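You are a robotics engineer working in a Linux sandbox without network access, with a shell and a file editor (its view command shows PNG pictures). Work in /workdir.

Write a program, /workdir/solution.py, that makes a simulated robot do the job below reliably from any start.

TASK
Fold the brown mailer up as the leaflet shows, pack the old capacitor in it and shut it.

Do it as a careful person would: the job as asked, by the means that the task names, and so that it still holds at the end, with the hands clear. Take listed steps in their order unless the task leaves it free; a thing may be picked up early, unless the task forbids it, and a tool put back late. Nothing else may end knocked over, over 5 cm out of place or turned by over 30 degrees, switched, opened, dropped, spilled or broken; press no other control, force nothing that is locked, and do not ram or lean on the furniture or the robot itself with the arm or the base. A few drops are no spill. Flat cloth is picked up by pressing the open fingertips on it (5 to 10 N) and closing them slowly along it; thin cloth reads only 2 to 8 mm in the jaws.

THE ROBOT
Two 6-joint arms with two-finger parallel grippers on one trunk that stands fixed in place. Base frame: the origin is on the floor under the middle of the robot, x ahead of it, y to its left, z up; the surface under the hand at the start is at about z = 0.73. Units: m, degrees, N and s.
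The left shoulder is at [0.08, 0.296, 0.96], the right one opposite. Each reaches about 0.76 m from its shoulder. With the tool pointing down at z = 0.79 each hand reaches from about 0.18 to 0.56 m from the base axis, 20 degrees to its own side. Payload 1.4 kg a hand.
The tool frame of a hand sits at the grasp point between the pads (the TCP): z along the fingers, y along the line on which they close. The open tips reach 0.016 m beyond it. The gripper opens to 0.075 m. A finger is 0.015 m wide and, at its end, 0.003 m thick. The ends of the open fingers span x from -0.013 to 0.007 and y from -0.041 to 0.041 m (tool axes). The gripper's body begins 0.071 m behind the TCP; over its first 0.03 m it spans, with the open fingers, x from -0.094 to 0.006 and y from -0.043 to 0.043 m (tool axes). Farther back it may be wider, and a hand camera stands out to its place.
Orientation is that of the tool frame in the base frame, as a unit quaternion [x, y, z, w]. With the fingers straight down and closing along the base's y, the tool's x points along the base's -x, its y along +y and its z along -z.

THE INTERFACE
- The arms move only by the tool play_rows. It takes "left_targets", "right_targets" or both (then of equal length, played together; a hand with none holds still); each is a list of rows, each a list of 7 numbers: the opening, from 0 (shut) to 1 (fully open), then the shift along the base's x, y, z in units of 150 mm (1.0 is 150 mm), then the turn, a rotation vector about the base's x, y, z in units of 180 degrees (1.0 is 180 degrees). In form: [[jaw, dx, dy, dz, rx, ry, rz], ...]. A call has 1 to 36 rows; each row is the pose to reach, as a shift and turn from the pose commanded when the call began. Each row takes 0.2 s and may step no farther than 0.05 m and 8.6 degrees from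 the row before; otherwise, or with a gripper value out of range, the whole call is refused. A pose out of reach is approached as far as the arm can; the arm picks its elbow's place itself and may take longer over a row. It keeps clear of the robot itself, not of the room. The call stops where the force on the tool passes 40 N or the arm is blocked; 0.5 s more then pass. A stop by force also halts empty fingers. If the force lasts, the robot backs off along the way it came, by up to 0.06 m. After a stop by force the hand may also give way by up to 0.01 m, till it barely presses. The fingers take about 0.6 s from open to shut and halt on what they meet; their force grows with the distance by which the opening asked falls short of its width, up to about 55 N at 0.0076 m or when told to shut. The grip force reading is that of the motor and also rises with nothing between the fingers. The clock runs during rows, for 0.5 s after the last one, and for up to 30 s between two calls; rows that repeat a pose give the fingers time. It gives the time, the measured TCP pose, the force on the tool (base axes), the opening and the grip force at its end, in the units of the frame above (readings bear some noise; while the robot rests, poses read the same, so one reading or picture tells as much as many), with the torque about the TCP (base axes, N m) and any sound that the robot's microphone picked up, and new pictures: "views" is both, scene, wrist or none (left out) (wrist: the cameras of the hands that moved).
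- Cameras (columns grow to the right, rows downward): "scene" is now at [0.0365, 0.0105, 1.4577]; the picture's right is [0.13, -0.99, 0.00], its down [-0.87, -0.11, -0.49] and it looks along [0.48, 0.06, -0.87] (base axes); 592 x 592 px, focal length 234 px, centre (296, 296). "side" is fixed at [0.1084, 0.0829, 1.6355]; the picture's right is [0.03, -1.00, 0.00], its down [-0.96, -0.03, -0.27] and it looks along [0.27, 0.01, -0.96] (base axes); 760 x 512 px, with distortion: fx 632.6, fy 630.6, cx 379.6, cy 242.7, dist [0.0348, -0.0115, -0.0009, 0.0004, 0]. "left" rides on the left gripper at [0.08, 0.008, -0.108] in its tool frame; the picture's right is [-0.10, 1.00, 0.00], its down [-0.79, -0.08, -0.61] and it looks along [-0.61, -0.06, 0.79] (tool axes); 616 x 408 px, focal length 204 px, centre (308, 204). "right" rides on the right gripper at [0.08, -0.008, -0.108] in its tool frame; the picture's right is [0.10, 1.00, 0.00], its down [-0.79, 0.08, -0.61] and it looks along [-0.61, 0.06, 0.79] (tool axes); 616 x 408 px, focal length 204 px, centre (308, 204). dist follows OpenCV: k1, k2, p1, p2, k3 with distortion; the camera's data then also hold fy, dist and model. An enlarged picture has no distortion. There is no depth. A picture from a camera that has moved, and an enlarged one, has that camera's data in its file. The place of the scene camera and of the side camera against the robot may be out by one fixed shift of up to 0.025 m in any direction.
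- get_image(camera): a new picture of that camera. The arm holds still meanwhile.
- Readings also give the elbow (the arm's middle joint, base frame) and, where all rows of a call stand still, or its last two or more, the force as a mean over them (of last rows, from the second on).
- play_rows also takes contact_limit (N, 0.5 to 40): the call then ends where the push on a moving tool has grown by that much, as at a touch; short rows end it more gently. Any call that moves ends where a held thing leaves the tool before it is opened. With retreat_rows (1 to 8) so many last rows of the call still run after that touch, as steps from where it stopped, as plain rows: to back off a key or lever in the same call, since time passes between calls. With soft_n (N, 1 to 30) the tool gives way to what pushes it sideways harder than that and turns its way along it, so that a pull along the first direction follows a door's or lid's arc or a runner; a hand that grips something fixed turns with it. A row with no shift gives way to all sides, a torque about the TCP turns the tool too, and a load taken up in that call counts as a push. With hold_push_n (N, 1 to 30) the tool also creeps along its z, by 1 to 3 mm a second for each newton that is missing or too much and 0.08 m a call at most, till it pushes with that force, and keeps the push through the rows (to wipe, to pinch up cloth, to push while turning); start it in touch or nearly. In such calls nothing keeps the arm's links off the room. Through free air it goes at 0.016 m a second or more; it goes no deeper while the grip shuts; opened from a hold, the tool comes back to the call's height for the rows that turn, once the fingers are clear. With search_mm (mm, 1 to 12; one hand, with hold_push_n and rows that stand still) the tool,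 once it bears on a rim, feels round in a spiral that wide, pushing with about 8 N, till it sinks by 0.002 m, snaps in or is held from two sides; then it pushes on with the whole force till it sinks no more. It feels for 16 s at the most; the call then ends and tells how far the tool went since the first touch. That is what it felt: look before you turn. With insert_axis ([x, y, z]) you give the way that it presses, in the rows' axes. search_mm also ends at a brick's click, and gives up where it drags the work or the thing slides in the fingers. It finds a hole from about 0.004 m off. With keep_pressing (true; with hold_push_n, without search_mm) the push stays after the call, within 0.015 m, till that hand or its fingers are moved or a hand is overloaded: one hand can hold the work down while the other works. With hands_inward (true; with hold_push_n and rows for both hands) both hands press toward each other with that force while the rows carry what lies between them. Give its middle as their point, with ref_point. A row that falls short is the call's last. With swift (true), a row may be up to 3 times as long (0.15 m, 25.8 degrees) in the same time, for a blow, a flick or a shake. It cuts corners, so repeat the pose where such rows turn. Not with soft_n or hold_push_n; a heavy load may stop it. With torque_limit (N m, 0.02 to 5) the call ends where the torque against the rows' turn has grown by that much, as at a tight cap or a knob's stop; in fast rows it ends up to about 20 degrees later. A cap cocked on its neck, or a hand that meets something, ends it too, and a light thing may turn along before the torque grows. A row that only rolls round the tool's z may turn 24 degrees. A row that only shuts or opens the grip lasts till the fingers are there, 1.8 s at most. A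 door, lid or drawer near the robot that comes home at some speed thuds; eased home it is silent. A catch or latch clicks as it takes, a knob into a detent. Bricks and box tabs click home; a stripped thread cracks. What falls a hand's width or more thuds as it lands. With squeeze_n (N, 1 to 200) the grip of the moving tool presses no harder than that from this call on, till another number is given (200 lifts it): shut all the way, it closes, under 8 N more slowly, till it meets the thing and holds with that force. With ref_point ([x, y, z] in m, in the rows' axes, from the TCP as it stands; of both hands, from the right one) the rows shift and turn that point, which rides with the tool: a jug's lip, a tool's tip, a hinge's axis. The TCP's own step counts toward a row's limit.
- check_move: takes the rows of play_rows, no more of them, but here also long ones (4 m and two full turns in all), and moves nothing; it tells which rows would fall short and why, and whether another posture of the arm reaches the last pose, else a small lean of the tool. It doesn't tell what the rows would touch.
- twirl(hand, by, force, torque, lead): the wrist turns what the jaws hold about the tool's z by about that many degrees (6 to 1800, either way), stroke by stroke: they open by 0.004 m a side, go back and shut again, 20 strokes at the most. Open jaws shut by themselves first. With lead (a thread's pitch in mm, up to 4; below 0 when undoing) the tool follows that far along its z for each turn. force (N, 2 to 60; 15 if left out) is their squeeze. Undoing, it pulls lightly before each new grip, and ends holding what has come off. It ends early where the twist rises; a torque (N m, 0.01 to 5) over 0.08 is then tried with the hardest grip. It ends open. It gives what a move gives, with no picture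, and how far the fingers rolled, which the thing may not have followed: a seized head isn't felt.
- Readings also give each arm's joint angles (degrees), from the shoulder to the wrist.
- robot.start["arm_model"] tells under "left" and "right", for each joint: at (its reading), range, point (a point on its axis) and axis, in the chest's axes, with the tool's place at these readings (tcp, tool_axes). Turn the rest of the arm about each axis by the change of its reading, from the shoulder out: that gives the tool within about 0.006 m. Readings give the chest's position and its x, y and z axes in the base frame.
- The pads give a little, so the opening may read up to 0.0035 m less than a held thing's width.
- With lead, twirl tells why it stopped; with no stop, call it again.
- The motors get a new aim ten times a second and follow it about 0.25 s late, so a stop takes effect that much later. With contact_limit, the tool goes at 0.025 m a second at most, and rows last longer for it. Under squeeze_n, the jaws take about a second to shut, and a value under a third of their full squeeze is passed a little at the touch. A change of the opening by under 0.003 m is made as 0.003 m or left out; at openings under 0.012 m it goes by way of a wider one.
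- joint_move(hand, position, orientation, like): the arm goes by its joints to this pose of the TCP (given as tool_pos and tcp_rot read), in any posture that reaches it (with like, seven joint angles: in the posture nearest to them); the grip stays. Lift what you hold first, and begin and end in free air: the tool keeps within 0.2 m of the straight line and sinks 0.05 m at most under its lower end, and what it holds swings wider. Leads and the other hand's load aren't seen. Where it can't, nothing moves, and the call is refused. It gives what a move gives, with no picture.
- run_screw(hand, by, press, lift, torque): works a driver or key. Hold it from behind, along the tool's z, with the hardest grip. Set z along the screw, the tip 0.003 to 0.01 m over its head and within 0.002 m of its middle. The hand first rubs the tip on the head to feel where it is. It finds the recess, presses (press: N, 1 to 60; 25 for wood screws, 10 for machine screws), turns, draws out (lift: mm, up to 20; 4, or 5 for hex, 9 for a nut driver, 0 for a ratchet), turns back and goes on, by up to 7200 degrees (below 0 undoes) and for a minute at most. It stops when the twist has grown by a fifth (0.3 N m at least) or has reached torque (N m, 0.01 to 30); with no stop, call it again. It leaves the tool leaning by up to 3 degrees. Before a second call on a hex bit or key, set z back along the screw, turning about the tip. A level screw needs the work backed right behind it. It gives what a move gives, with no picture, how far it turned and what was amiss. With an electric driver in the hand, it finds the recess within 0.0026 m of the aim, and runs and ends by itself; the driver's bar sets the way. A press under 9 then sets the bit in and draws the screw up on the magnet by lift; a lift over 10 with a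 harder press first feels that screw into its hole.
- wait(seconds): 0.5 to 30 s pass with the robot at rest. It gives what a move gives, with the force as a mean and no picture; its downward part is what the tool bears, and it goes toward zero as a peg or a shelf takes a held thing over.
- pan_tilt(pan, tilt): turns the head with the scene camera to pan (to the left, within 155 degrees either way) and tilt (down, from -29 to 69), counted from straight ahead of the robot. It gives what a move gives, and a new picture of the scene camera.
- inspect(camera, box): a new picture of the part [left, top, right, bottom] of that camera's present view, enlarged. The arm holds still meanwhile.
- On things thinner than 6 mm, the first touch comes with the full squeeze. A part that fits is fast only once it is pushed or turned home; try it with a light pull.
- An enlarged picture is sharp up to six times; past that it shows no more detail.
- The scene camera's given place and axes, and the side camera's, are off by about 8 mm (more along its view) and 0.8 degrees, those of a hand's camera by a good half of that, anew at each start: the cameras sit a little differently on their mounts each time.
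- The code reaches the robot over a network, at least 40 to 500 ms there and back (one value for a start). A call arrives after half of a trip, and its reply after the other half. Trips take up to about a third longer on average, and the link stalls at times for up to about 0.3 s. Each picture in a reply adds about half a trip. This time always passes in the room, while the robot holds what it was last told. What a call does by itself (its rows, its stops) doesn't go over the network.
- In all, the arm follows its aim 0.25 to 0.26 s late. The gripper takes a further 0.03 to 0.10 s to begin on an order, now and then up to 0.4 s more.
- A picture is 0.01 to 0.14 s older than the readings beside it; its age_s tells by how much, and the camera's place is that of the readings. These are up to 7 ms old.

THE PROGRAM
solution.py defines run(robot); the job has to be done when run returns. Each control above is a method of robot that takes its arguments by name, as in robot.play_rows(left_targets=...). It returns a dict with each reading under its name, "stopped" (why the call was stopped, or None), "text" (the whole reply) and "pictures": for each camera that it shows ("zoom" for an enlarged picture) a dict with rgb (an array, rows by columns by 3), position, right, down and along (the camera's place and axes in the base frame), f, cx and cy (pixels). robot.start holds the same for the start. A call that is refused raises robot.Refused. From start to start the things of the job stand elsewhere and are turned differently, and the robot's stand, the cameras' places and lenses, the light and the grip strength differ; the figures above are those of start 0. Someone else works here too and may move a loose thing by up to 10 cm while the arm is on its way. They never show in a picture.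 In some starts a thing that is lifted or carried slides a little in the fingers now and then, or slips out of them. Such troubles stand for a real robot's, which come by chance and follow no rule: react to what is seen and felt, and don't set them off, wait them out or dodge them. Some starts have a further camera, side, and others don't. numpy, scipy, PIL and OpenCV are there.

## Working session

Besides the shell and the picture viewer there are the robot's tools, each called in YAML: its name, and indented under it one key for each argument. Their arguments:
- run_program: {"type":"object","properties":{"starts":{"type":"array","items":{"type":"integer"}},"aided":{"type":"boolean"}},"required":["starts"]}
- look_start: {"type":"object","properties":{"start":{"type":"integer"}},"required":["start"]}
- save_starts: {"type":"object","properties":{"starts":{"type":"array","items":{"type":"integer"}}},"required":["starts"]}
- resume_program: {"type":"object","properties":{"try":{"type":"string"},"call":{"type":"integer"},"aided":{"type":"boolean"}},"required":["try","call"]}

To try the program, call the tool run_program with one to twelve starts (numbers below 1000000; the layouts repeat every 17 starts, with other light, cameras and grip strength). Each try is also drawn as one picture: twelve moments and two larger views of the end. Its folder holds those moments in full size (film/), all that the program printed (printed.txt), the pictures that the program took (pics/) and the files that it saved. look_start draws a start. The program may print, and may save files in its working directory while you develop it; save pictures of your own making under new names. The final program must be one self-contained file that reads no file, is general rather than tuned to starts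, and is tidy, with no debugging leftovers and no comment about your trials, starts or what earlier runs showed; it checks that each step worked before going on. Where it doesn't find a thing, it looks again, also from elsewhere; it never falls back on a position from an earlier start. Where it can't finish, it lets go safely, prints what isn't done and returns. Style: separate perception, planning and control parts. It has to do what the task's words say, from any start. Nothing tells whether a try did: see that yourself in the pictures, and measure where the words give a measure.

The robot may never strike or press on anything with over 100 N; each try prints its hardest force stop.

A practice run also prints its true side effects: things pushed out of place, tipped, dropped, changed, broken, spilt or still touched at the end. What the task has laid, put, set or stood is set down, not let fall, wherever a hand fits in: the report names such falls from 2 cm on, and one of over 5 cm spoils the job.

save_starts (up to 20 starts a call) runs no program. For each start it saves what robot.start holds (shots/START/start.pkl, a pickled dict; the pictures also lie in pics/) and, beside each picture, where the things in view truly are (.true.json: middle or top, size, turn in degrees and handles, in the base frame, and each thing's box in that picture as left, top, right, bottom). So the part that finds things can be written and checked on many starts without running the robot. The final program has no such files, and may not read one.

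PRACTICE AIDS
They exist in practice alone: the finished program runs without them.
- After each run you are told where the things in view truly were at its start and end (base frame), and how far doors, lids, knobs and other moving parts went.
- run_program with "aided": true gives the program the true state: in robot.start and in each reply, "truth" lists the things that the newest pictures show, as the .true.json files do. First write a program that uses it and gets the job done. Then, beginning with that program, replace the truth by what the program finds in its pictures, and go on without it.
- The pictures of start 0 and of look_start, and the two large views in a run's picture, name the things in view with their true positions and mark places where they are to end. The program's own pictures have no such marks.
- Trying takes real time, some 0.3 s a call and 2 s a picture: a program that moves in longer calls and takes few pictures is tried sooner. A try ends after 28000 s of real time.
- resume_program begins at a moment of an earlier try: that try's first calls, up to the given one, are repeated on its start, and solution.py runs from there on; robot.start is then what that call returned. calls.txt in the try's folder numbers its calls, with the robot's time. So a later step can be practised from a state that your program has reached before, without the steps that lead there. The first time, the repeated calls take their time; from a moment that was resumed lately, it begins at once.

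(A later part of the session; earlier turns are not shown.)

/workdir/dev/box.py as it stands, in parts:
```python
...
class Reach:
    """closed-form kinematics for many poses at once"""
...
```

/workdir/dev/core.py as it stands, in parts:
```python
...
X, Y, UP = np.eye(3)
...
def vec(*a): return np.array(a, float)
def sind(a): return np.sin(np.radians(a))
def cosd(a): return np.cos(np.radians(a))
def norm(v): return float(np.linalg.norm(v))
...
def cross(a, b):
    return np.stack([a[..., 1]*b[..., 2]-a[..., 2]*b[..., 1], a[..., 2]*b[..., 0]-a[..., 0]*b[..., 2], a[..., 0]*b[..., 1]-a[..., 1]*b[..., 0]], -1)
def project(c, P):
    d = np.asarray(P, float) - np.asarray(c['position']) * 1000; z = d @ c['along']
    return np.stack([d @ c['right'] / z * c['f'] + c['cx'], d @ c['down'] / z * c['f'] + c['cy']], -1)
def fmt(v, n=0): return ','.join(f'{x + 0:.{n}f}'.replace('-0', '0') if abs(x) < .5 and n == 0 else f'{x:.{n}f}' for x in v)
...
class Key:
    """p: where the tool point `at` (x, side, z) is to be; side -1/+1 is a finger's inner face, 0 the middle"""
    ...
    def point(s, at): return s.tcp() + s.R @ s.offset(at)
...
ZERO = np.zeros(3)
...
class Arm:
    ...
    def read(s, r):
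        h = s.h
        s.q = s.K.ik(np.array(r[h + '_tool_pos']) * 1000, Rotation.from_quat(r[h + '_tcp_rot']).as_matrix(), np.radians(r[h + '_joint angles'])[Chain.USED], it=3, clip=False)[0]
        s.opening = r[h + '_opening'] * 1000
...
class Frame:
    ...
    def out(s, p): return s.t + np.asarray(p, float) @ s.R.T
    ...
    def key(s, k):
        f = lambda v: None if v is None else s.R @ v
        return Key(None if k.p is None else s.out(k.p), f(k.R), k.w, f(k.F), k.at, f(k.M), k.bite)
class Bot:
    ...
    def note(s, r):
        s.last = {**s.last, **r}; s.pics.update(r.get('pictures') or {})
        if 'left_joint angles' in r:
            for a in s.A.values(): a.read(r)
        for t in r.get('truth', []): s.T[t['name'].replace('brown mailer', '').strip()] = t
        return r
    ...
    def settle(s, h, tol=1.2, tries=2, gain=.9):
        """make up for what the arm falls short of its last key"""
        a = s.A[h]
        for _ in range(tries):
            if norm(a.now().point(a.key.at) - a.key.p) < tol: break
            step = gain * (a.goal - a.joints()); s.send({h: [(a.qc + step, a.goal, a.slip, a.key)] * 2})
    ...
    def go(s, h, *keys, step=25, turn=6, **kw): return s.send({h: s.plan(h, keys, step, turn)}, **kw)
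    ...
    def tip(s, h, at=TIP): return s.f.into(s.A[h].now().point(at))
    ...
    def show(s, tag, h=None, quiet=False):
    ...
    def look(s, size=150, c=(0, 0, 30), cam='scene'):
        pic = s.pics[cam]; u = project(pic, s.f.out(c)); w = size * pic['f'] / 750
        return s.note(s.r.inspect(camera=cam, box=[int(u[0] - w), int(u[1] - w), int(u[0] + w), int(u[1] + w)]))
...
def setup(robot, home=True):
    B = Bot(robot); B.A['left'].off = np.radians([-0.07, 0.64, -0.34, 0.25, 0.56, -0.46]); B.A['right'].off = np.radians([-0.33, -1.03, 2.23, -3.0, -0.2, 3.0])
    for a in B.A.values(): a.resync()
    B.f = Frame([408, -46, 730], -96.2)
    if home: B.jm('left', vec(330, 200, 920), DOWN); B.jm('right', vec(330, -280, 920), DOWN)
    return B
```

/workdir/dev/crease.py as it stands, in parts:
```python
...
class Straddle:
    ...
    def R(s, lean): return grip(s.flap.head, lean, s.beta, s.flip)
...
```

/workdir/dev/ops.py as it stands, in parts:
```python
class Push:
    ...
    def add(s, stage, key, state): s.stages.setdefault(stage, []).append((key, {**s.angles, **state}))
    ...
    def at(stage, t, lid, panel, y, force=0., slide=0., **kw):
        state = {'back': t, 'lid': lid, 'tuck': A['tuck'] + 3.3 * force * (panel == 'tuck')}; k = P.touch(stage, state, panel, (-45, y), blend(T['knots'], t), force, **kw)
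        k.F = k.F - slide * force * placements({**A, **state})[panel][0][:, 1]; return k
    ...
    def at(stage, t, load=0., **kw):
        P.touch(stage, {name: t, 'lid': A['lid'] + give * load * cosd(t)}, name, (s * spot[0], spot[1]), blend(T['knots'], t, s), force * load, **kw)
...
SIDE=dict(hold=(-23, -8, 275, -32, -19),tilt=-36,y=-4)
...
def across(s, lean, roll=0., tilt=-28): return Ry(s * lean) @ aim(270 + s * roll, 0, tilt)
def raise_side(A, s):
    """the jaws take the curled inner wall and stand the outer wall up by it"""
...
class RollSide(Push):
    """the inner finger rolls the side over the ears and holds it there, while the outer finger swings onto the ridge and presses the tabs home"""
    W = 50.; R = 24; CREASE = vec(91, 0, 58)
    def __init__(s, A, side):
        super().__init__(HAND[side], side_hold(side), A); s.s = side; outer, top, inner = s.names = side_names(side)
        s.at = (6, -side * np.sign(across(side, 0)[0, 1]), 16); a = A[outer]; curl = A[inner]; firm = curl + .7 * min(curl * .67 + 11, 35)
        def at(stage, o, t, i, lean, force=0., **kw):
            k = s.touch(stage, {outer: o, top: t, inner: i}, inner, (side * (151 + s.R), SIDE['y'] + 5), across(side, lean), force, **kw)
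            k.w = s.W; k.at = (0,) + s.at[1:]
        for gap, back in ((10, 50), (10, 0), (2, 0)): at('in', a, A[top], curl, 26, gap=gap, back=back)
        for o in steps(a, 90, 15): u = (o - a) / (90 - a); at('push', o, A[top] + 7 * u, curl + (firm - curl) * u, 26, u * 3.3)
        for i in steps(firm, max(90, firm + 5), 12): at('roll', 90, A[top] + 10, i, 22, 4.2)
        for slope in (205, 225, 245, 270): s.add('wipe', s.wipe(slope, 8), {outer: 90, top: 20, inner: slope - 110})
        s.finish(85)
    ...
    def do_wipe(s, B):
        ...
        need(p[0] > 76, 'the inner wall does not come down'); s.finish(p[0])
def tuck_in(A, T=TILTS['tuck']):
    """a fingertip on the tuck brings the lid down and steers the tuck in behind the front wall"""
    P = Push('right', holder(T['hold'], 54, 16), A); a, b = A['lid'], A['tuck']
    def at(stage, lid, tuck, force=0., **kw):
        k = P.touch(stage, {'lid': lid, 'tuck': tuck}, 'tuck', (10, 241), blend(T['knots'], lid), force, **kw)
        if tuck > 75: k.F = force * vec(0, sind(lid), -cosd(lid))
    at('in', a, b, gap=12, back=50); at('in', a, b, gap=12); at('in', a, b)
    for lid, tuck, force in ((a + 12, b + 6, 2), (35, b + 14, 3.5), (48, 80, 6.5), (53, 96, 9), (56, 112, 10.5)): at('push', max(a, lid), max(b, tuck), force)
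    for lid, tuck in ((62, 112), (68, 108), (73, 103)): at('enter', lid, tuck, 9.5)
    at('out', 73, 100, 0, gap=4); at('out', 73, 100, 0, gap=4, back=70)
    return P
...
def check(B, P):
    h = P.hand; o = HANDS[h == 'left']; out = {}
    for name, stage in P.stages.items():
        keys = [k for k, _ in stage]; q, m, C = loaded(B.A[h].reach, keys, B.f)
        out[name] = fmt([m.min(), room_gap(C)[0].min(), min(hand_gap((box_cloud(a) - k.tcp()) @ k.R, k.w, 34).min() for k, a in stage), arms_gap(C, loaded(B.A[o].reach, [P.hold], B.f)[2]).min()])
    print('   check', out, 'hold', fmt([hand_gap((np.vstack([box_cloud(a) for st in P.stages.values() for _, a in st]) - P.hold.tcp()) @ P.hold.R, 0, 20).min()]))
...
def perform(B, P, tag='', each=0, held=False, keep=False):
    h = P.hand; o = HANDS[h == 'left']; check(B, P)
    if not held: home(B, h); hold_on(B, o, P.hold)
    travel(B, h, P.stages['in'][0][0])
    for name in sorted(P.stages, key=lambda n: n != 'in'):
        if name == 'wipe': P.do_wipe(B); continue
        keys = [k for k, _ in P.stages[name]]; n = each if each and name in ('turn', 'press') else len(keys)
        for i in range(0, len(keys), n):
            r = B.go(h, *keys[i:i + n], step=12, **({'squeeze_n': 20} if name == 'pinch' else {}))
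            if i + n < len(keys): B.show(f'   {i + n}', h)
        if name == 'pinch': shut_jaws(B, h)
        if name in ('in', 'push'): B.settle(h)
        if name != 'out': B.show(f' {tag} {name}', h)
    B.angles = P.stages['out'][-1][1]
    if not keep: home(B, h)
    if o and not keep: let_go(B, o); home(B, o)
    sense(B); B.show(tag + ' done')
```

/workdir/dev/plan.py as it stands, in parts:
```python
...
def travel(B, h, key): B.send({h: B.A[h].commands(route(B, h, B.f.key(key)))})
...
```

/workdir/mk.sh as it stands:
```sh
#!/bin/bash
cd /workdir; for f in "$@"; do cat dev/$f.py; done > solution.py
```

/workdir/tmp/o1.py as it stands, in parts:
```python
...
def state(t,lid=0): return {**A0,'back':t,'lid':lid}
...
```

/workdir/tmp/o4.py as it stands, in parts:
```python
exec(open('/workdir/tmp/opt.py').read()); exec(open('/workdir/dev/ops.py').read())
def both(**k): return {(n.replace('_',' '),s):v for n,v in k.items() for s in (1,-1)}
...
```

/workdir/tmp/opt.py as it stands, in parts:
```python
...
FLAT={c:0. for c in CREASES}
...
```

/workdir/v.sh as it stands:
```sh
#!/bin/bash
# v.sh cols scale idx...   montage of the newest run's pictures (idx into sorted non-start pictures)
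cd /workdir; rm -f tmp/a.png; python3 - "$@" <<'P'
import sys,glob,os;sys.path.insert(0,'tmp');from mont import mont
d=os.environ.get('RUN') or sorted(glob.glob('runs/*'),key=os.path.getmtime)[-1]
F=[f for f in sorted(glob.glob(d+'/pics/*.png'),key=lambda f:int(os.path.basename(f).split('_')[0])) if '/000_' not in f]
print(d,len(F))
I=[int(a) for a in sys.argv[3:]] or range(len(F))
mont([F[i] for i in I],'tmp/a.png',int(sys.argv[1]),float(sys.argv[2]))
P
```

resume_program:
  try: "049_start12"
  call: 262
  aided: true

```text
start 12: the program crashed; ended at 643 s after 36 calls; force stops 0; side effects: return box is still touched; return box left inner is still touched; picture: runs/054_start12/film.png
truly, at the start (base frame, m): brown mailer middle [0.408, -0.046, 0.731], turned -96.0 degrees; old capacitor middle [0.505, -0.298, 0.746], turned -76.0 degrees; brown mailer inside top [0.412, -0.046, 0.733], turned -96.0 degrees; brown mailer left front ear middle [0.343, 0.076, 0.731], turned to -0.0 degrees (shut 90.0, open 0.0); brown mailer left outer wall middle [0.421, 0.073, 0.731], turned to -0.0 degrees (shut 90.0, open 0.0); brown mailer front wall middle [0.329, -0.037, 0.731], turned to 0.0 degrees (shut 90.0, open 0.0); brown mailer left wall top middle [0.424, 0.101, 0.731], turned to 0.0 degrees (shut 90.0, open 0.0); brown mailer left inner wall middle [0.427, 0.129, 0.731], turned to 0.0 degrees (shut 90.0, open 0.0); brown mailer left back ear middle [0.498, 0.059, 0.731], turned to 0.0 degrees (shut 90.0, open 0.0); brown mailer right inner wall middle [0.389, -0.221, 0.731], turned to 0.0 degrees (shut 90.0, open 0.0); brown mailer right front ear middle [0.318, -0.15, 0.731], turned to -0.0 degrees (shut 90.0, open 0.0); brown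 mailer right wall top middle [0.392, -0.193, 0.731], turned to 0.0 degrees (shut 90.0, open 0.0); brown mailer back wall middle [0.487, -0.054, 0.731], turned to -0.0 degrees (shut 90.0, open 0.0); brown mailer right outer wall middle [0.395, -0.164, 0.731], turned to -0.0 degrees (shut 90.0, open 0.0); brown mailer right back ear middle [0.473, -0.167, 0.731], turned to 0.0 degrees (shut 90.0, open 0.0); brown mailer left lid wing middle [0.577, 0.037, 0.731], turned to 0.0 degrees (shut 90.0, open 0.0)
truly, at the end (base frame, m): brown mailer middle [0.415, 0.011, 0.731], turned -89.0 degrees; old capacitor middle [0.33, -0.373, 0.746], turned 0.0 degrees; brown mailer inside top [0.419, 0.011, 0.733], turned -89.0 degrees; brown mailer left wall top middle [0.413, 0.103, 0.786], turned to 19.9 degrees (shut 90.0, open 0.0); brown mailer left outer wall middle [0.413, 0.104, 0.757], turned to 90.5 degrees (shut 90.0, open 0.0); brown mailer left inner wall middle [0.413, 0.09, 0.767], turned to 132.1 degrees (shut 90.0, open 0.0); brown mailer left front ear middle [0.379, 0.101, 0.759], turned to 89.8 degrees (shut 90.0, open 0.0); brown mailer front wall middle [0.357, 0.01, 0.756], turned to 81.4 degrees (shut 90.0, open 0.0); brown mailer left back ear middle [0.447, 0.102, 0.759], turned to 89.8 degrees (shut 90.0, open 0.0); brown mailer right front ear middle [0.383, -0.08, 0.759], turned to 87.1 degrees (shut 90.0, open 0.0); brown mailer right back ear middle [0.452, -0.081, 0.759], turned to 83.0 degrees (shut 90.0, open 0.0); brown mailer back wall middle [0.473, 0.013, 0.757], turned to 81.3 degrees (shut 90.0, open 0.0); brown mailer right outer wall middle [0.418, -0.108, 0.732], turned to 0.2 degrees (shut 90.0, open 0.0); brown mailer left lid wing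 middle [0.481, 0.113, 0.835], turned to 0.0 degrees (shut 90.0, open 0.0); brown mailer right wall top middle [0.418, -0.136, 0.732], turned to 7.5 degrees (shut 90.0, open 0.0); brown mailer lid middle [0.483, 0.013, 0.834], turned to 1.4 degrees (shut 90.0, open 0.0)
truly, parts that move: brown mailer left front ear turns from 90 (shut) to 0 (open) degrees: -0 at the start, -0 to 90.9 on the way, 89.8 at the end; brown mailer left outer wall turns from 90 (shut) to 0 (open) degrees: -0 at the start, -0 to 90.6 on the way, 90.5 at the end; brown mailer front wall turns from 90 (shut) to 0 (open) degrees: 0 at the start, 0 to 81.4 on the way, 81.4 at the end; brown mailer left wall top turns from 90 (shut) to 0 (open) degrees: 0 at the start, -1 to 19.9 on the way, 19.9 at the end; brown mailer left inner wall turns from 90 (shut) to 0 (open) degrees: 0 at the start, 0 to 134 on the way, 132.1 at the end; brown mailer left back ear turns from 90 (shut) to 0 (open) degrees: 0 at the start, 0 to 91 on the way, 89.8 at the end; brown mailer right inner wall turns from 90 (shut) to 0 (open) degrees: 0 at the start, 0 to 39.7 on the way, 39.7 at the end; brown mailer right front ear turns from 90 (shut) to 0 (open) degrees: -0 at the start, -0 to 87.1 on the way, 87.1 at the end
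unseen ['front wall', 'back wall', 'lid']
start | lbe=81 lfe=85 liw=23 rbe=83 rfe=87 riw=40 rwt=8 tf=21 @588
   check {'in': '36,72,19,211', 'pinch': '37,67,2,197', 'push': '28,91,2,75', 'out': '36,136,2,122'} hold 5
 raise in p -179,-10,26 e 0,-2,-2 F 1,1,-1 w 75 | bw=83 fw=80 @604
 raise pinch p -164,-10,21 e 1,-2,-1 F 1,0,-2 w 2 | liw=42 low=5 lwt=8 @608
 raise push p -90,-12,78 e -4,-4,-6 F 4,0,5 w 2 | bw=81 lbe=91 lfe=91 liw=11 low=91 lwt=-0 @614
raise done | lbe=81 lfe=85 liw=19 low=48 @619
   check {'in': '36,92,3,206', 'push': '41,110,7,138', 'roll': '43,98,19,118', 'wipe': '33,72,4,88', 'turn': '34,76,7,12', 'press': '11,84,5,11', 'out': '37,84,5,8'} hold 5
 roll in p -153,1,61 e 0,0,0 F 0,0,1 w 50 |  @626
 roll push p -79,-1,79 e 2,-2,-1 F 1,1,-3 w 50 | lbe=90 lfe=90 liw=36 low=90 lwt=7 @630
 roll roll p -70,0,59 e -2,-1,-2 F 2,2,-8 w 51 | liw=85 low=88 lwt=14 @632
   183 5 p -74,-6,46 e -6,-2,-3 F 1,1,-8 w 51 | lbe=88 lfe=88 liw=115 low=85 lwt=12 @634
   215 5 p -75,-5,41 e 2,-1,3 F -4,1,-6 w 51 | liw=128 low=89 @635
   226 5 p -76,-6,40 e 5,-2,3 F -5,1,-4 w 51 | liw=133 @636
   230 6.5 p -75,-6,39 e 7,-2,3 F -7,2,-4 w 51 | lbe=90 lfe=90 @638
   230 8.0 p -75,-6,38 e 7,-2,3 F -8,1,-4 w 51 |  @639
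   231 9.5 p -75,-5,38 e 8,-1,3 F -10,2,-5 w 51 | low=90 lwt=15 @640
   231 11.0 p -75,-5,38 e 8,-1,3 F -11,2,-6 w 52 | fw=81 lwt=17 @641
   230 12.5 p -74,-5,38 e 8,-1,3 F -12,2,-7 w 52 | lwt=20 @642
Traceback (most recent call last):
  File "solution.py", line 684, in run
    perform(B,RollSide(B.angles,s),'roll',2,True); B.look(170)
    ~~~~~~~^^^^^^^^^^^^^^^^^^^^^^^^^^^^^^^^^^^^^^
  File "solution.py", line 668, in perform
    if name == 'wipe': P.do_wipe(B); continue
                       ~~~~~~~~~^^^
  File "solution.py", line 636, in do_wipe
    need(p[0] > 76, 'the inner wall does not come down'); s.finish(p[0])
    ~~~~^^^^^^^^^^^^^^^^^^^^^^^^^^^^^^^^^^^^^^^^^^^^^^^^
  File "solution.py", line 308, in need
    if not ok: raise Failed(what)
               ^^^^^^^^^^^^^^^^^^
<run_path>.Failed: the inner wall does not come down
```

```bash
cd /workdir && python3 - <<'P'
s=open('dev/ops.py').read()
a=s.index("        for slope in (205, 225"); b=s.index('def tuck_in')
s=s[:a]+'''        for slope in (205, 222, 240): s.add('wipe', s.wipe(slope, 6), {outer: 90, top: 15, inner: slope - 105})
        for x, z, lean, w in ((77, 37, 3, 22), (81, 35, 0, 15), (81, 35, 0, 15), (81, 35, 0, 15), (83, 33, -6, 12), (85, 31, -12, 10), (85, 30, -17, 10), (85, 30, -17, 10)):
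            s.add('squeeze', Key(vec(side * x, SIDE['y'], z), across(side, lean, 0, SIDE['tilt']), w, -5 * UP, s.at, ZERO, w), {outer: 90, top: 50, inner: 125})
        s.add('open', s.against(85, 33, 12), {}); s.add('open', s.against(85, 33, 30), {}); s.add('open', s.against(85, 33, 50), {})
        s.finish(85, 33)
    def against(s, x, z, w, roll=0.): return Key(vec(s.s * x, SIDE['y'], z), across(s.s, -7, roll, SIDE['tilt']), w, 7 * s.s * X, s.at, ZERO)
    def wipe(s, slope, force):
        along = vec(cosd(slope), 0, sind(slope)); normal = cross(along, Y); u = np.clip((slope - 190) / 50, 0, 1); m = vec(s.s, 1, 1)
        p = s.CREASE + s.R * along - 1.5 * normal + SIDE['y'] * Y
        return Key(p * m, across(s.s, 20 - 15 * u, 0, -28 + u * (SIDE['tilt'] + 28)), s.W, (force * normal + 1.5 * (1 - u) * along) * m, s.at, ZERO)
    def finish(s, x, z):
        """the last stages, for the inner fingertip resting on the wall at x, z"""
        for stage in ('turn', 'press', 'out'): s.stages.pop(stage, None)
        shut = dict(zip(s.names, (90, 90, 90))); tip = (6, -s.at[1], 16); w = np.clip((63 - z) / .595, 40, 62)
        turn = np.degrees(np.arccos((91.5 - min(x, 85) + .12 * (63 - z)) / w))
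        for roll in np.linspace(0, turn, 4): last = s.against(x, z, w, roll); s.add('turn', last, shut)
        spot = last.point(tip); lever = last.p - spot
        for z, force in ((59, 2), (57, 8), (56, 13), (55, 18), (54, 24), (54, 24)):
            s.add('press', Key(vec(*spot[:2], z), last.R, w, last.F - force * UP, tip, cross(lever, last.F)), shut)
        for x, z in ((0, 54), (-8, 64), (-8, 125)): s.add('out', Key(vec(spot[0] + s.s * x, spot[1] - .5 * (z - 54), z), last.R, w, ZERO, tip, ZERO), shut)
'''+s[b:]
s=s.replace("        if name == 'wipe': P.do_wipe(B); continue\n","        if name == 'turn': p = B.tip(h, P.at); P.finish(abs(p[0]), p[2])\n")
s=s.replace("n = each if each and name in ('turn', 'press') else","n = {'turn': 2, 'press': 1, 'squeeze': 4}[name] if each and name in ('turn', 'press', 'squeeze') else")
s=s.replace("**({'squeeze_n': 20} if name == 'pinch' else {})","**({'squeeze_n': {'pinch': 20, 'squeeze': 50}[name]} if name in ('pinch', 'squeeze') else {})")
s=s.replace("W = 50.; R = 24;","W = 50.; R = 26;")
open('dev/ops.py','w').write(s)
P
cat > dev/e1.py <<'E'
def run(robot):
    B=setup(robot); B.angles.update(back=83,tuck=21); B.show('start')
    for s in (-1,1):
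        P=raise_side(B.angles,s); perform(B,P,'raise',keep=True)
        perform(B,RollSide(B.angles,s),'roll',2,True); B.look(170)
E
cat > tmp/chk.py <<'E'
exec(open('/workdir/tmp/opt.py').read()); exec(open('/workdir/dev/ops.py').read())
def both(**k): return {(n.replace('_',' '),s):v for n,v in k.items() for s in (1,-1)}
B.f=Frame([416,11,730],-89)
A={**FLAT,'front':87,'back':82,'tuck':21,**both(back_ear=82,front_ear=86,inner=23,outer=48)}
P=RollSide(A,-1); check(B,P)
for n,st in P.stages.items(): print(n,' '.join(fmt(k.p)+f'/{k.w:.0f}' for k,a in st))
k=P.stages['press'][-1][0]; print(k.R.round(2), k.point(P.at))
E
python3 tmp/chk.py; ./mk.sh core box plan crease push acts ops e1
```

```text
   check {'in': '37,97,2,202', 'push': '41,112,9,134', 'roll': '43,97,17,116', 'wipe': '37,70,12,96', 'squeeze': '33,65,2,45', 'open': '36,69,-1,66', 'turn': '33,71,6,12', 'press': '10,84,5,11', 'out': '37,84,5,8'} hold 5
in -175,-22,103/50 -155,1,64/50 -148,1,66/50
push -124,1,79/50 -100,1,83/50 -76,1,80/50
roll -72,1,76/50 -69,1,72/50 -67,1,68/50 -66,1,64/50 -66,1,60/50
wipe -67,-4,48/50 -71,-4,42/50 -77,-4,36/50
squeeze -77,-4,37/22 -81,-4,35/15 -81,-4,35/15 -81,-4,35/15 -83,-4,33/12 -85,-4,31/10 -85,-4,30/10 -85,-4,30/10
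open -85,-4,33/12 -85,-4,33/30 -85,-4,33/50
turn -85,-4,33/50 -85,-4,33/50 -85,-4,33/50 -85,-4,33/50
press -91,36,59/50 -91,36,57/50 -91,36,56/50 -91,36,55/50 -91,36,54/50 -91,36,54/50
out -91,36,54/50 -83,31,64/50 -83,0,125/50
[[-0.99 -0.13 -0.1 ]
 [-0.16  0.79  0.59]
 [ 0.    0.6  -0.8 ]] [-85.    -4.    23.95]
```

resume_program:
  try: "049_start12"
  call: 262
  aided: true

```text
start 12: the program ran to its end; ended at 747 s after 91 calls; force stops 0; side effects: none; picture: runs/055_start12/film.png
truly, at the start (base frame, m): brown mailer middle [0.408, -0.046, 0.731], turned -96.0 degrees; old capacitor middle [0.505, -0.298, 0.746], turned -76.0 degrees; brown mailer inside top [0.412, -0.046, 0.733], turned -96.0 degrees; brown mailer left front ear middle [0.343, 0.076, 0.731], turned to -0.0 degrees (shut 90.0, open 0.0); brown mailer left outer wall middle [0.421, 0.073, 0.731], turned to -0.0 degrees (shut 90.0, open 0.0); brown mailer front wall middle [0.329, -0.037, 0.731], turned to 0.0 degrees (shut 90.0, open 0.0); brown mailer left wall top middle [0.424, 0.101, 0.731], turned to 0.0 degrees (shut 90.0, open 0.0); brown mailer left inner wall middle [0.427, 0.129, 0.731], turned to 0.0 degrees (shut 90.0, open 0.0); brown mailer left back ear middle [0.498, 0.059, 0.731], turned to 0.0 degrees (shut 90.0, open 0.0); brown mailer right inner wall middle [0.389, -0.221, 0.731], turned to 0.0 degrees (shut 90.0, open 0.0); brown mailer right front ear middle [0.318, -0.15, 0.731], turned to -0.0 degrees (shut 90.0, open 0.0); brown mailer right wall top middle [0.392, -0.193, 0.731], turned to 0.0 degrees (shut 90.0, open 0.0); brown mailer back wall middle [0.487, -0.054, 0.731], turned to -0.0 degrees (shut 90.0, open 0.0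); brown mailer right outer wall middle [0.395, -0.164, 0.731], turned to -0.0 degrees (shut 90.0, open 0.0); brown mailer right back ear middle [0.473, -0.167, 0.731], turned to 0.0 degrees (shut 90.0, open 0.0); brown mailer left lid wing middle [0.577, 0.037, 0.731], turned to 0.0 degrees (shut 90.0, open 0.0)
truly, at the end (base frame, m): brown mailer middle [0.413, 0.015, 0.731], turned -89.0 degrees; old capacitor middle [0.33, -0.373, 0.746], turned 0.0 degrees; brown mailer inside top [0.417, 0.015, 0.733], turned -89.0 degrees; brown mailer left wall top middle [0.411, 0.146, 0.77], turned to 34.7 degrees (shut 90.0, open 0.0); brown mailer left inner wall middle [0.412, 0.125, 0.785], turned to 72.8 degrees (shut 90.0, open 0.0); brown mailer left lid wing middle [0.48, 0.116, 0.835], turned to 0.0 degrees (shut 90.0, open 0.0); brown mailer left front ear middle [0.38, 0.107, 0.757], turned to 85.4 degrees (shut 90.0, open 0.0); brown mailer right wall top middle [0.414, -0.11, 0.775], turned to 36.8 degrees (shut 90.0, open 0.0); brown mailer left outer wall middle [0.411, 0.127, 0.749], turned to 43.2 degrees (shut 90.0, open 0.0); brown mailer right inner wall middle [0.413, -0.086, 0.786], turned to 74.1 degrees (shut 90.0, open 0.0); brown mailer right lid wing middle [0.482, -0.085, 0.835], turned to 1.4 degrees (shut 90.0, open 0.0); brown mailer left back ear middle [0.446, 0.109, 0.759], turned to 81.1 degrees (shut 90.0, open 0.0); brown mailer right front ear middle [0.381, -0.076, 0.757], turned to 87.2 degrees (shut 90.0, open 0.0); brown mailer right outer wall middle [0.414, -0.094, 0.752], turned to 52.1 degrees (shut 90.0, open 0.0); brown mailer right back ear middle [0.448, -0.077, 0.759], turned to 83.1 degrees (shut 90.0, open 0.0); brown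 mailer tuck flap middle [0.484, 0.016, 0.907], turned to 21.3 degrees (shut 90.0, open 0.0)
truly, parts that move: brown mailer left front ear turns from 90 (shut) to 0 (open) degrees: -0 at the start, -0 to 90.8 on the way, 85.4 at the end; brown mailer left outer wall turns from 90 (shut) to 0 (open) degrees: -0 at the start, -0 to 90.6 on the way, 43.2 at the end; brown mailer front wall turns from 90 (shut) to 0 (open) degrees: 0 at the start, 0 to 86.5 on the way, 86.5 at the end; brown mailer left wall top turns from 90 (shut) to 0 (open) degrees: 0 at the start, -0.9 to 71.7 on the way, 34.7 at the end; brown mailer left inner wall turns from 90 (shut) to 0 (open) degrees: 0 at the start, 0 to 134 on the way, 72.8 at the end; brown mailer left back ear turns from 90 (shut) to 0 (open) degrees: 0 at the start, 0 to 90.8 on the way, 81.1 at the end; brown mailer right inner wall turns from 90 (shut) to 0 (open) degrees: 0 at the start, 0 to 136.7 on the way, 74.1 at the end; brown mailer right front ear turns from 90 (shut) to 0 (open) degrees: -0 at the start, -0 to 90 on the way, 87.2 at the end
 e 2,-1,1 F -4,3,-9 w 51 | fw=81 lbe=90 lfe=90 liw=134 low=90 @634
   4 p -81,-7,36 e 0,-3,1 F -1,0,-5 w 12 | liw=129 lwt=34 @636
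 roll squeeze p -86,-8,34 e -1,-4,4 F 0,0,-1 w 12 | liw=121 lwt=58 @637
 roll open p -86,-5,30 e -1,-1,-3 F -7,0,0 w 51 |  @639
   2 p -86,-6,29 e 0,-2,-1 F -8,-1,3 w 56 |  @641
 roll turn p -84,-7,30 e 2,-3,-1 F -7,0,2 w 55 |  @644
   1 p -90,38,63 e 2,-2,4 F -7,0,-1 w 55 |  @645
   2 p -89,38,58 e 3,-2,1 F -7,0,-7 w 55 | liw=118 lwt=62 @646
   3 p -90,37,57 e 3,-2,1 F -7,0,-12 w 55 | liw=115 lwt=65 @647
   4 p -89,38,58 e 3,-1,3 F -7,0,-17 w 56 | liw=113 lwt=67 @648
   5 p -89,38,56 e 3,-1,2 F -7,0,-24 w 56 | liw=110 lwt=70 @650
 roll press p -89,38,55 e 3,-1,1 F -7,0,-23 w 56 | bw=82 liw=108 lwt=72 @651
roll done | fw=83 lbe=81 lfe=85 liw=73 low=52 lwt=41 @668
   check {'in': '46,92,19,193', 'pinch': '46,80,2,191', 'push': '26,100,2,75', 'out': '30,141,2,95'} hold -12
 raise in p 163,-8,36 e -1,0,-1 F -2,1,-2 w 75 | bw=84 lbe=85 liw=91 low=56 lwt=29 @680
 raise pinch p 161,-11,23 e -2,-3,-1 F -1,0,-2 w 3 | fw=85 l=-2 riw=49 row=3 rwt=10 @685
 raise push p 86,-7,85 e 1,1,1 F -3,-1,-2 w 3 | bw=86 lbe=90 lfe=89 low=58 rbe=90 rfe=90 riw=5 row=90 rwt=4 box -3,0,3 y0 t1 @691
raise done | l=-4 rbe=83 rfe=87 riw=28 rwt=8 @696
   check {'in': '39,103,7,196', 'push': '42,108,15,126', 'roll': '41,94,15,114', 'wipe': '37,70,10,96', 'squeeze': '32,65,2,45', 'open': '35,69,-9,66', 'turn': '31,71,6,12', 'press': '9,84,5,11', 'out': '37,84,5,8'} hold -10
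 roll in p 141,3,71 e 0,2,1 F -1,1,-2 w 50 | row=48 @704
 roll push p 71,-3,70 e 1,-4,-5 F -1,1,-2 w 50 | rbe=90 rfe=90 riw=51 row=90 rwt=14 @709
 roll roll p 72,-1,50 e 7,-2,-7 F -1,1,-6 w 50 | riw=99 row=88 rwt=20 @710
 roll wipe p 80,-5,36 e 3,-1,-1 F 4,2,-7 w 50 | riw=137 row=90 @712
   4 p 84,-8,34 e 3,-4,-1 F 0,0,-4 w 11 | riw=132 rwt=35 @714
 roll squeeze p 88,-8,32 e 3,-4,2 F -1,0,0 w 12 | riw=121 rwt=58 @715
 roll open p 87,-7,27 e 2,-3,-6 F 7,-1,1 w 51 |  @717
   2 p 87,-6,25 e 0,-2,-2 F 7,0,2 w 61 |  @719
 roll turn p 86,-6,26 e -1,-2,-2 F 7,-1,2 w 60 |  @722
   1 p 92,43,63 e -1,-1,4 F 7,0,-1 w 60 | rwt=60 @723
   2 p 91,42,60 e -2,-2,3 F 7,0,-8 w 60 | riw=119 @724
   3 p 92,41,59 e -1,-2,3 F 7,1,-13 w 60 | rwt=62 @726
   4 p 92,43,62 e -2,-1,7 F 7,1,-18 w 60 |  @727
   5 p 93,43,60 e -1,-1,6 F 7,1,-24 w 60 | riw=115 rwt=64 @728
 roll press p 93,43,60 e 0,-1,6 F 7,1,-24 w 60 |  @729
roll done | bw=82 lbe=81 lfe=85 liw=73 low=43 lwt=35 l=-1 rbe=83 rfe=87 riw=74 row=52 rwt=37 @746
```

```bash
cd /workdir && grep -n "" runs/055_start12/calls.txt | awk -F: '$1>=290 && $1<=304' | cut -c1-110; grep -n " 7[12][0-9]\.[0-9]" runs/055_start12/calls.txt | cut -c1-70
```

```text
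290:290 631.8 s play_rows
291:291 633.7 s play_rows
292:292 635.5 s play_rows
293:293 637.1 s play_rows
294:294 638.9 s play_rows
295:295 641.0 s play_rows
296:296 643.8 s play_rows
297:297 644.8 s play_rows
298:298 646.0 s play_rows
299:299 647.2 s play_rows
300:300 648.5 s play_rows
301:301 649.7 s play_rows
302:302 650.7 s play_rows
303:303 654.5 s play_rows
304:304 658.4 s play_rows
332:332 710.2 s play_rows
333:333 712.0 s play_rows
334:334 713.8 s play_rows
335:335 715.4 s play_rows
336:336 717.2 s play_rows
337:337 719.2 s play_rows
338:338 722.0 s play_rows
339:339 723.1 s play_rows
340:340 724.3 s play_rows
341:341 725.5 s play_rows
342:342 726.8 s play_rows
343:343 728.0 s play_rows
344:344 729.0 s play_rows
```

```bash
cd /workdir && cat > dev/dbg.py <<'E'
STATES = {}
_note = Bot.note
def remember(B):
    STATES[round(B.last['time_s'], 1)] = dict(f=(B.f.t, B.f.yaw), angles=dict(getattr(B, 'angles', {})), things=getattr(B, 'things', None),
        A={h: (a.qc, a.goal, a.slip, dict(a.key.__dict__), a.jaw, a.off) for h, a in B.A.items()})
    pickle.dump(STATES, open('states.pkl', 'wb'))
_send = Bot.send
def send(B, C, **kw):
    try: return _send(B, C, **kw)
    finally: remember(B)
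Bot.send = send
def restore(robot, run):
    robot.start['arm_model'] = pickle.load(open('/workdir/shots/12/start.pkl', 'rb'))['arm_model']
    B = Bot(robot); S = pickle.load(open(f'/workdir/runs/{run}/states.pkl', 'rb')); t = max(k for k in S if k <= robot.start['time_s'] + .11); S = S[t]
    B.f = Frame(*S['f']); B.angles = S['angles']; B.things = S['things']
    for h, a in B.A.items():
        a.qc, a.goal, a.slip, k, a.jaw, a.off = S['A'][h]; a.key = Key(); a.key.__dict__.update(k); a.reach = Reach(a.K)
    return B
def allangles(B, *names): print('     ', ' '.join(f"{''.join(w[0] for w in n.split())}={t['now']:.1f}" for n, t in sorted(B.T.items()) if 'now' in t and (not names or any(m in n for m in names))))
def zoom(B, cam, c, size):
    pic = B.note(B.r.get_image(camera=cam))['pictures'][cam]; P = B.f.out(c); u = project(pic, P); w = size * pic['f'] / norm(P - np.array(pic['position']) * 1000)
    H, W = pic['rgb'].shape[:2]; box = [int(max(0, u[0] - w)), int(max(0, u[1] - w)), int(min(W, u[0] + w)), int(min(H, u[1] + w))]
    if box[2] - box[0] > 8 and box[3] - box[1] > 8: B.note(B.r.inspect(camera=cam, box=box))
E
cat > dev/e1.py <<'E'
def run(robot):
    B=setup(robot); B.angles.update(back=83,tuck=21); s=-1
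    P=raise_side(B.angles,s); perform(B,P,'raise',keep=True); P=RollSide(B.angles,s); h=P.hand
    travel(B, h, P.stages['in'][0][0])
    for name in ('in','push','roll','wipe','squeeze','open','turn','press'):
        if name == 'turn': p = B.tip(h, P.at); P.finish(abs(p[0]), p[2])
        B.go(h,*[k for k,_ in P.stages[name]],step=12,**({'squeeze_n':50} if name=='squeeze' else {}))
        if name in ('in', 'push'): B.settle(h)
        if name in ('turn','press'): B.show(name,h); allangles(B,'left','k wall','t wall')
    zoom(B,'left',(-90,20,50),50); zoom(B,'right',(-85,10,20),60); zoom(B,'scene',(-85,0,30),80)
    k=P.stages['press'][-1][0]; lever=k.point(P.at)-k.p
    for side,down in ((3,24),(3,29),(9,29),(3,32)):
        F=side*s*X; B.go(h,*[Key(k.p,k.R,k.w,F-down*UP,k.at,cross(lever,F))]*3); B.show(f'{side} {down}',h); allangles(B,'left','k wall','t wall')
E
./mk.sh core box plan crease push acts ops dbg e1
```

```text
(no output)
```

resume_program:
  try: "049_start12"
  call: 262
  aided: true

```text
start 12: the program ran to its end; ended at 656 s after 44 calls; force stops 0; side effects: return box is still touched; return box left roll is still touched; return box left inner is still touched; return box front is still touched; return box flap is still touched; picture: runs/056_start12/film.png
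truly, at the start (base frame, m): brown mailer middle [0.408, -0.046, 0.731], turned -96.0 degrees; old capacitor middle [0.505, -0.298, 0.746], turned -76.0 degrees; brown mailer inside top [0.412, -0.046, 0.733], turned -96.0 degrees; brown mailer left front ear middle [0.343, 0.076, 0.731], turned to -0.0 degrees (shut 90.0, open 0.0); brown mailer left outer wall middle [0.421, 0.073, 0.731], turned to -0.0 degrees (shut 90.0, open 0.0); brown mailer front wall middle [0.329, -0.037, 0.731], turned to 0.0 degrees (shut 90.0, open 0.0); brown mailer left wall top middle [0.424, 0.101, 0.731], turned to 0.0 degrees (shut 90.0, open 0.0); brown mailer left inner wall middle [0.427, 0.129, 0.731], turned to 0.0 degrees (shut 90.0, open 0.0); brown mailer left back ear middle [0.498, 0.059, 0.731], turned to 0.0 degrees (shut 90.0, open 0.0); brown mailer right inner wall middle [0.389, -0.221, 0.731], turned to 0.0 degrees (shut 90.0, open 0.0); brown mailer right front ear middle [0.318, -0.15, 0.731], turned to -0.0 degrees (shut 90.0, open 0.0); brown mailer right wall top middle [0.392, -0.193, 0.731], turned to 0.0 degrees (shut 90.0, open 0.0); brown mailer back wall middle [0.487, -0.054, 0.731], turned to -0.0 degrees (shut 90.0, open 0.0); brown mailer right outer wall middle [0.395, -0.164, 0.731], turned to -0.0 degrees (shut 90.0, open 0.0); brown mailer right back ear middle [0.473, -0.167, 0.731], turned to 0.0 degrees (shut 90.0, open 0.0); brown mailer left lid wing middle [0.577, 0.037, 0.731], turned to 0.0 degrees (shut 90.0, open 0.0)
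truly, at the end (base frame, m): brown mailer middle [0.415, 0.012, 0.731], turned -89.0 degrees; old capacitor middle [0.33, -0.373, 0.746], turned 0.0 degrees; brown mailer inside top [0.419, 0.012, 0.733], turned -89.0 degrees; brown mailer left wall top middle [0.413, 0.102, 0.782], turned to 93.5 degrees (shut 90.0, open 0.0); brown mailer left inner wall middle [0.413, 0.099, 0.757], turned to 87.0 degrees (shut 90.0, open 0.0); brown mailer left outer wall middle [0.413, 0.106, 0.757], turned to 89.5 degrees (shut 90.0, open 0.0); brown mailer left back ear middle [0.445, 0.103, 0.757], turned to 89.4 degrees (shut 90.0, open 0.0); brown mailer left front ear middle [0.381, 0.101, 0.757], turned to 89.4 degrees (shut 90.0, open 0.0); brown mailer front wall middle [0.359, 0.011, 0.757], turned to 86.5 degrees (shut 90.0, open 0.0); brown mailer right front ear middle [0.385, -0.08, 0.757], turned to 87.1 degrees (shut 90.0, open 0.0); brown mailer right back ear middle [0.449, -0.08, 0.757], turned to 83.0 degrees (shut 90.0, open 0.0); brown mailer back wall middle [0.47, 0.013, 0.757], turned to 86.6 degrees (shut 90.0, open 0.0); brown mailer left lid wing middle [0.472, 0.114, 0.836], turned to 0.0 degrees (shut 90.0, open 0.0); brown mailer right outer wall middle [0.418, -0.107, 0.732], turned to 0.2 degrees (shut 90.0, open 0.0); brown mailer lid middle [0.475, 0.013, 0.835], turned to 0.3 degrees (shut 90.0, open 0.0); brown mailer right wall top middle [0.418, -0.136, 0.732], turned to 7.5 degrees (shut 90.0, open 0.0)
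truly, parts that move: brown mailer left front ear turns from 90 (shut) to 0 (open) degrees: -0 at the start, -0 to 90.7 on the way, 89.4 at the end; brown mailer left outer wall turns from 90 (shut) to 0 (open) degrees: -0 at the start, -0 to 90.7 on the way, 89.5 at the end; brown mailer front wall turns from 90 (shut) to 0 (open) degrees: 0 at the start, 0 to 86.5 on the way, 86.5 at the end; brown mailer left wall top turns from 90 (shut) to 0 (open) degrees: 0 at the start, -1 to 93.5 on the way, 93.5 at the end; brown mailer left inner wall turns from 90 (shut) to 0 (open) degrees: 0 at the start, 0 to 128.8 on the way, 87 at the end; brown mailer left back ear turns from 90 (shut) to 0 (open) degrees: 0 at the start, 0 to 90.8 on the way, 89.4 at the end; brown mailer right inner wall turns from 90 (shut) to 0 (open) degrees: 0 at the start, 0 to 39.7 on the way, 39.7 at the end; brown mailer right front ear turns from 90 (shut) to 0 (open) degrees: -0 at the start, -0 to 87.1 on the way, 87.1 at the end
unseen ['front wall', 'back wall', 'lid']
   check {'in': '36,72,19,211', 'pinch': '37,67,2,197', 'push': '28,91,2,75', 'out': '36,136,2,122'} hold 5
 raise in p -178,-10,25 e 1,-2,-2 F 1,0,-1 w 75 | bw=83 fw=80 lbe=81 lfe=85 liw=23 rbe=83 rfe=87 riw=40 rwt=8 tf=21 @604
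 raise pinch p -164,-9,22 e 1,-1,0 F 1,1,-2 w 2 | liw=42 low=5 lwt=8 @608
 raise push p -89,-10,79 e -3,-2,-5 F 4,-1,3 w 2 | bw=81 lbe=91 lfe=91 liw=11 low=91 lwt=-0 @614
raise done | lbe=81 lfe=85 liw=18 low=48 @619
turn p -84,-6,29 e 1,-2,-1 F -7,0,2 w 56 | fw=81 lbe=90 lfe=90 liw=120 low=90 lwt=59 @644
      bw=81.5 fw=81.4 lbe=89.9 lfe=89.9 liw=120.0 llw=0.0 low=90.5 lwt=59.4 rwt=7.5
press p -89,40,56 e 2,-1,2 F -7,0,-24 w 57 | liw=114 lwt=65 @646
      bw=81.8 fw=81.8 lbe=89.6 lfe=89.6 liw=114.5 llw=0.0 low=90.1 lwt=65.4 rwt=7.5
3 24 p -90,39,55 e 1,-2,1 F -3,1,-24 w 57 | bw=83 liw=103 lwt=77 @650
      bw=82.7 fw=82.7 lbe=89.5 lfe=89.5 liw=103.3 llw=0.0 low=89.9 lwt=76.7 rwt=7.5
  CLICK
  NOTE ['heard: click, click']
3 29 p -90,40,55 e 2,-1,1 F -4,1,-30 w 57 | bw=86 fw=86 liw=88 lwt=92 @652
      bw=86.4 fw=86.4 lbe=89.4 lfe=89.4 liw=88.2 llw=0.0 low=89.4 lwt=92.3 rwt=7.5
9 29 p -87,41,55 e 4,1,1 F -10,0,-29 w 57 |  @654
      bw=86.6 fw=86.4 lbe=89.4 lfe=89.4 liw=87.5 llw=0.0 low=89.5 lwt=93.0 rwt=7.5
3 32 p -90,41,56 e 2,0,2 F -3,0,-32 w 57 |  @655
      bw=86.6 fw=86.5 lbe=89.4 lfe=89.4 liw=87.0 llw=0.0 low=89.5 lwt=93.5 rwt=7.5
```

```bash
cd /workdir
./v.sh 3 0.7; ls runs/056_start12 runs/056_start12/pics
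```

```text
runs/056_start12 11
runs/056_start12:
calls.txt
film
film.png
pics
printed.txt
solution.py
states.pkl

runs/056_start12/pics:
314_scene.json
314_scene.png
318_left.json
318_left.png
319_right.json
319_right.png
320_scene.json
320_scene.png
335_scene.json
335_scene.png
349_left.json
349_left.png
350_zoom.json
350_zoom.png
351_right.json
351_right.png
352_zoom.json
352_zoom.png
353_scene.json
353_scene.png
354_zoom.json
354_zoom.png
```

```bash
cd /workdir && ./v.sh 3 0.65 6 8 10 5 7 && python3 -c "
import cv2;print(cv2.imread('/workdir/tmp/a.png').shape)"
```

```text
runs/056_start12 11
(770, 1200, 3)
```

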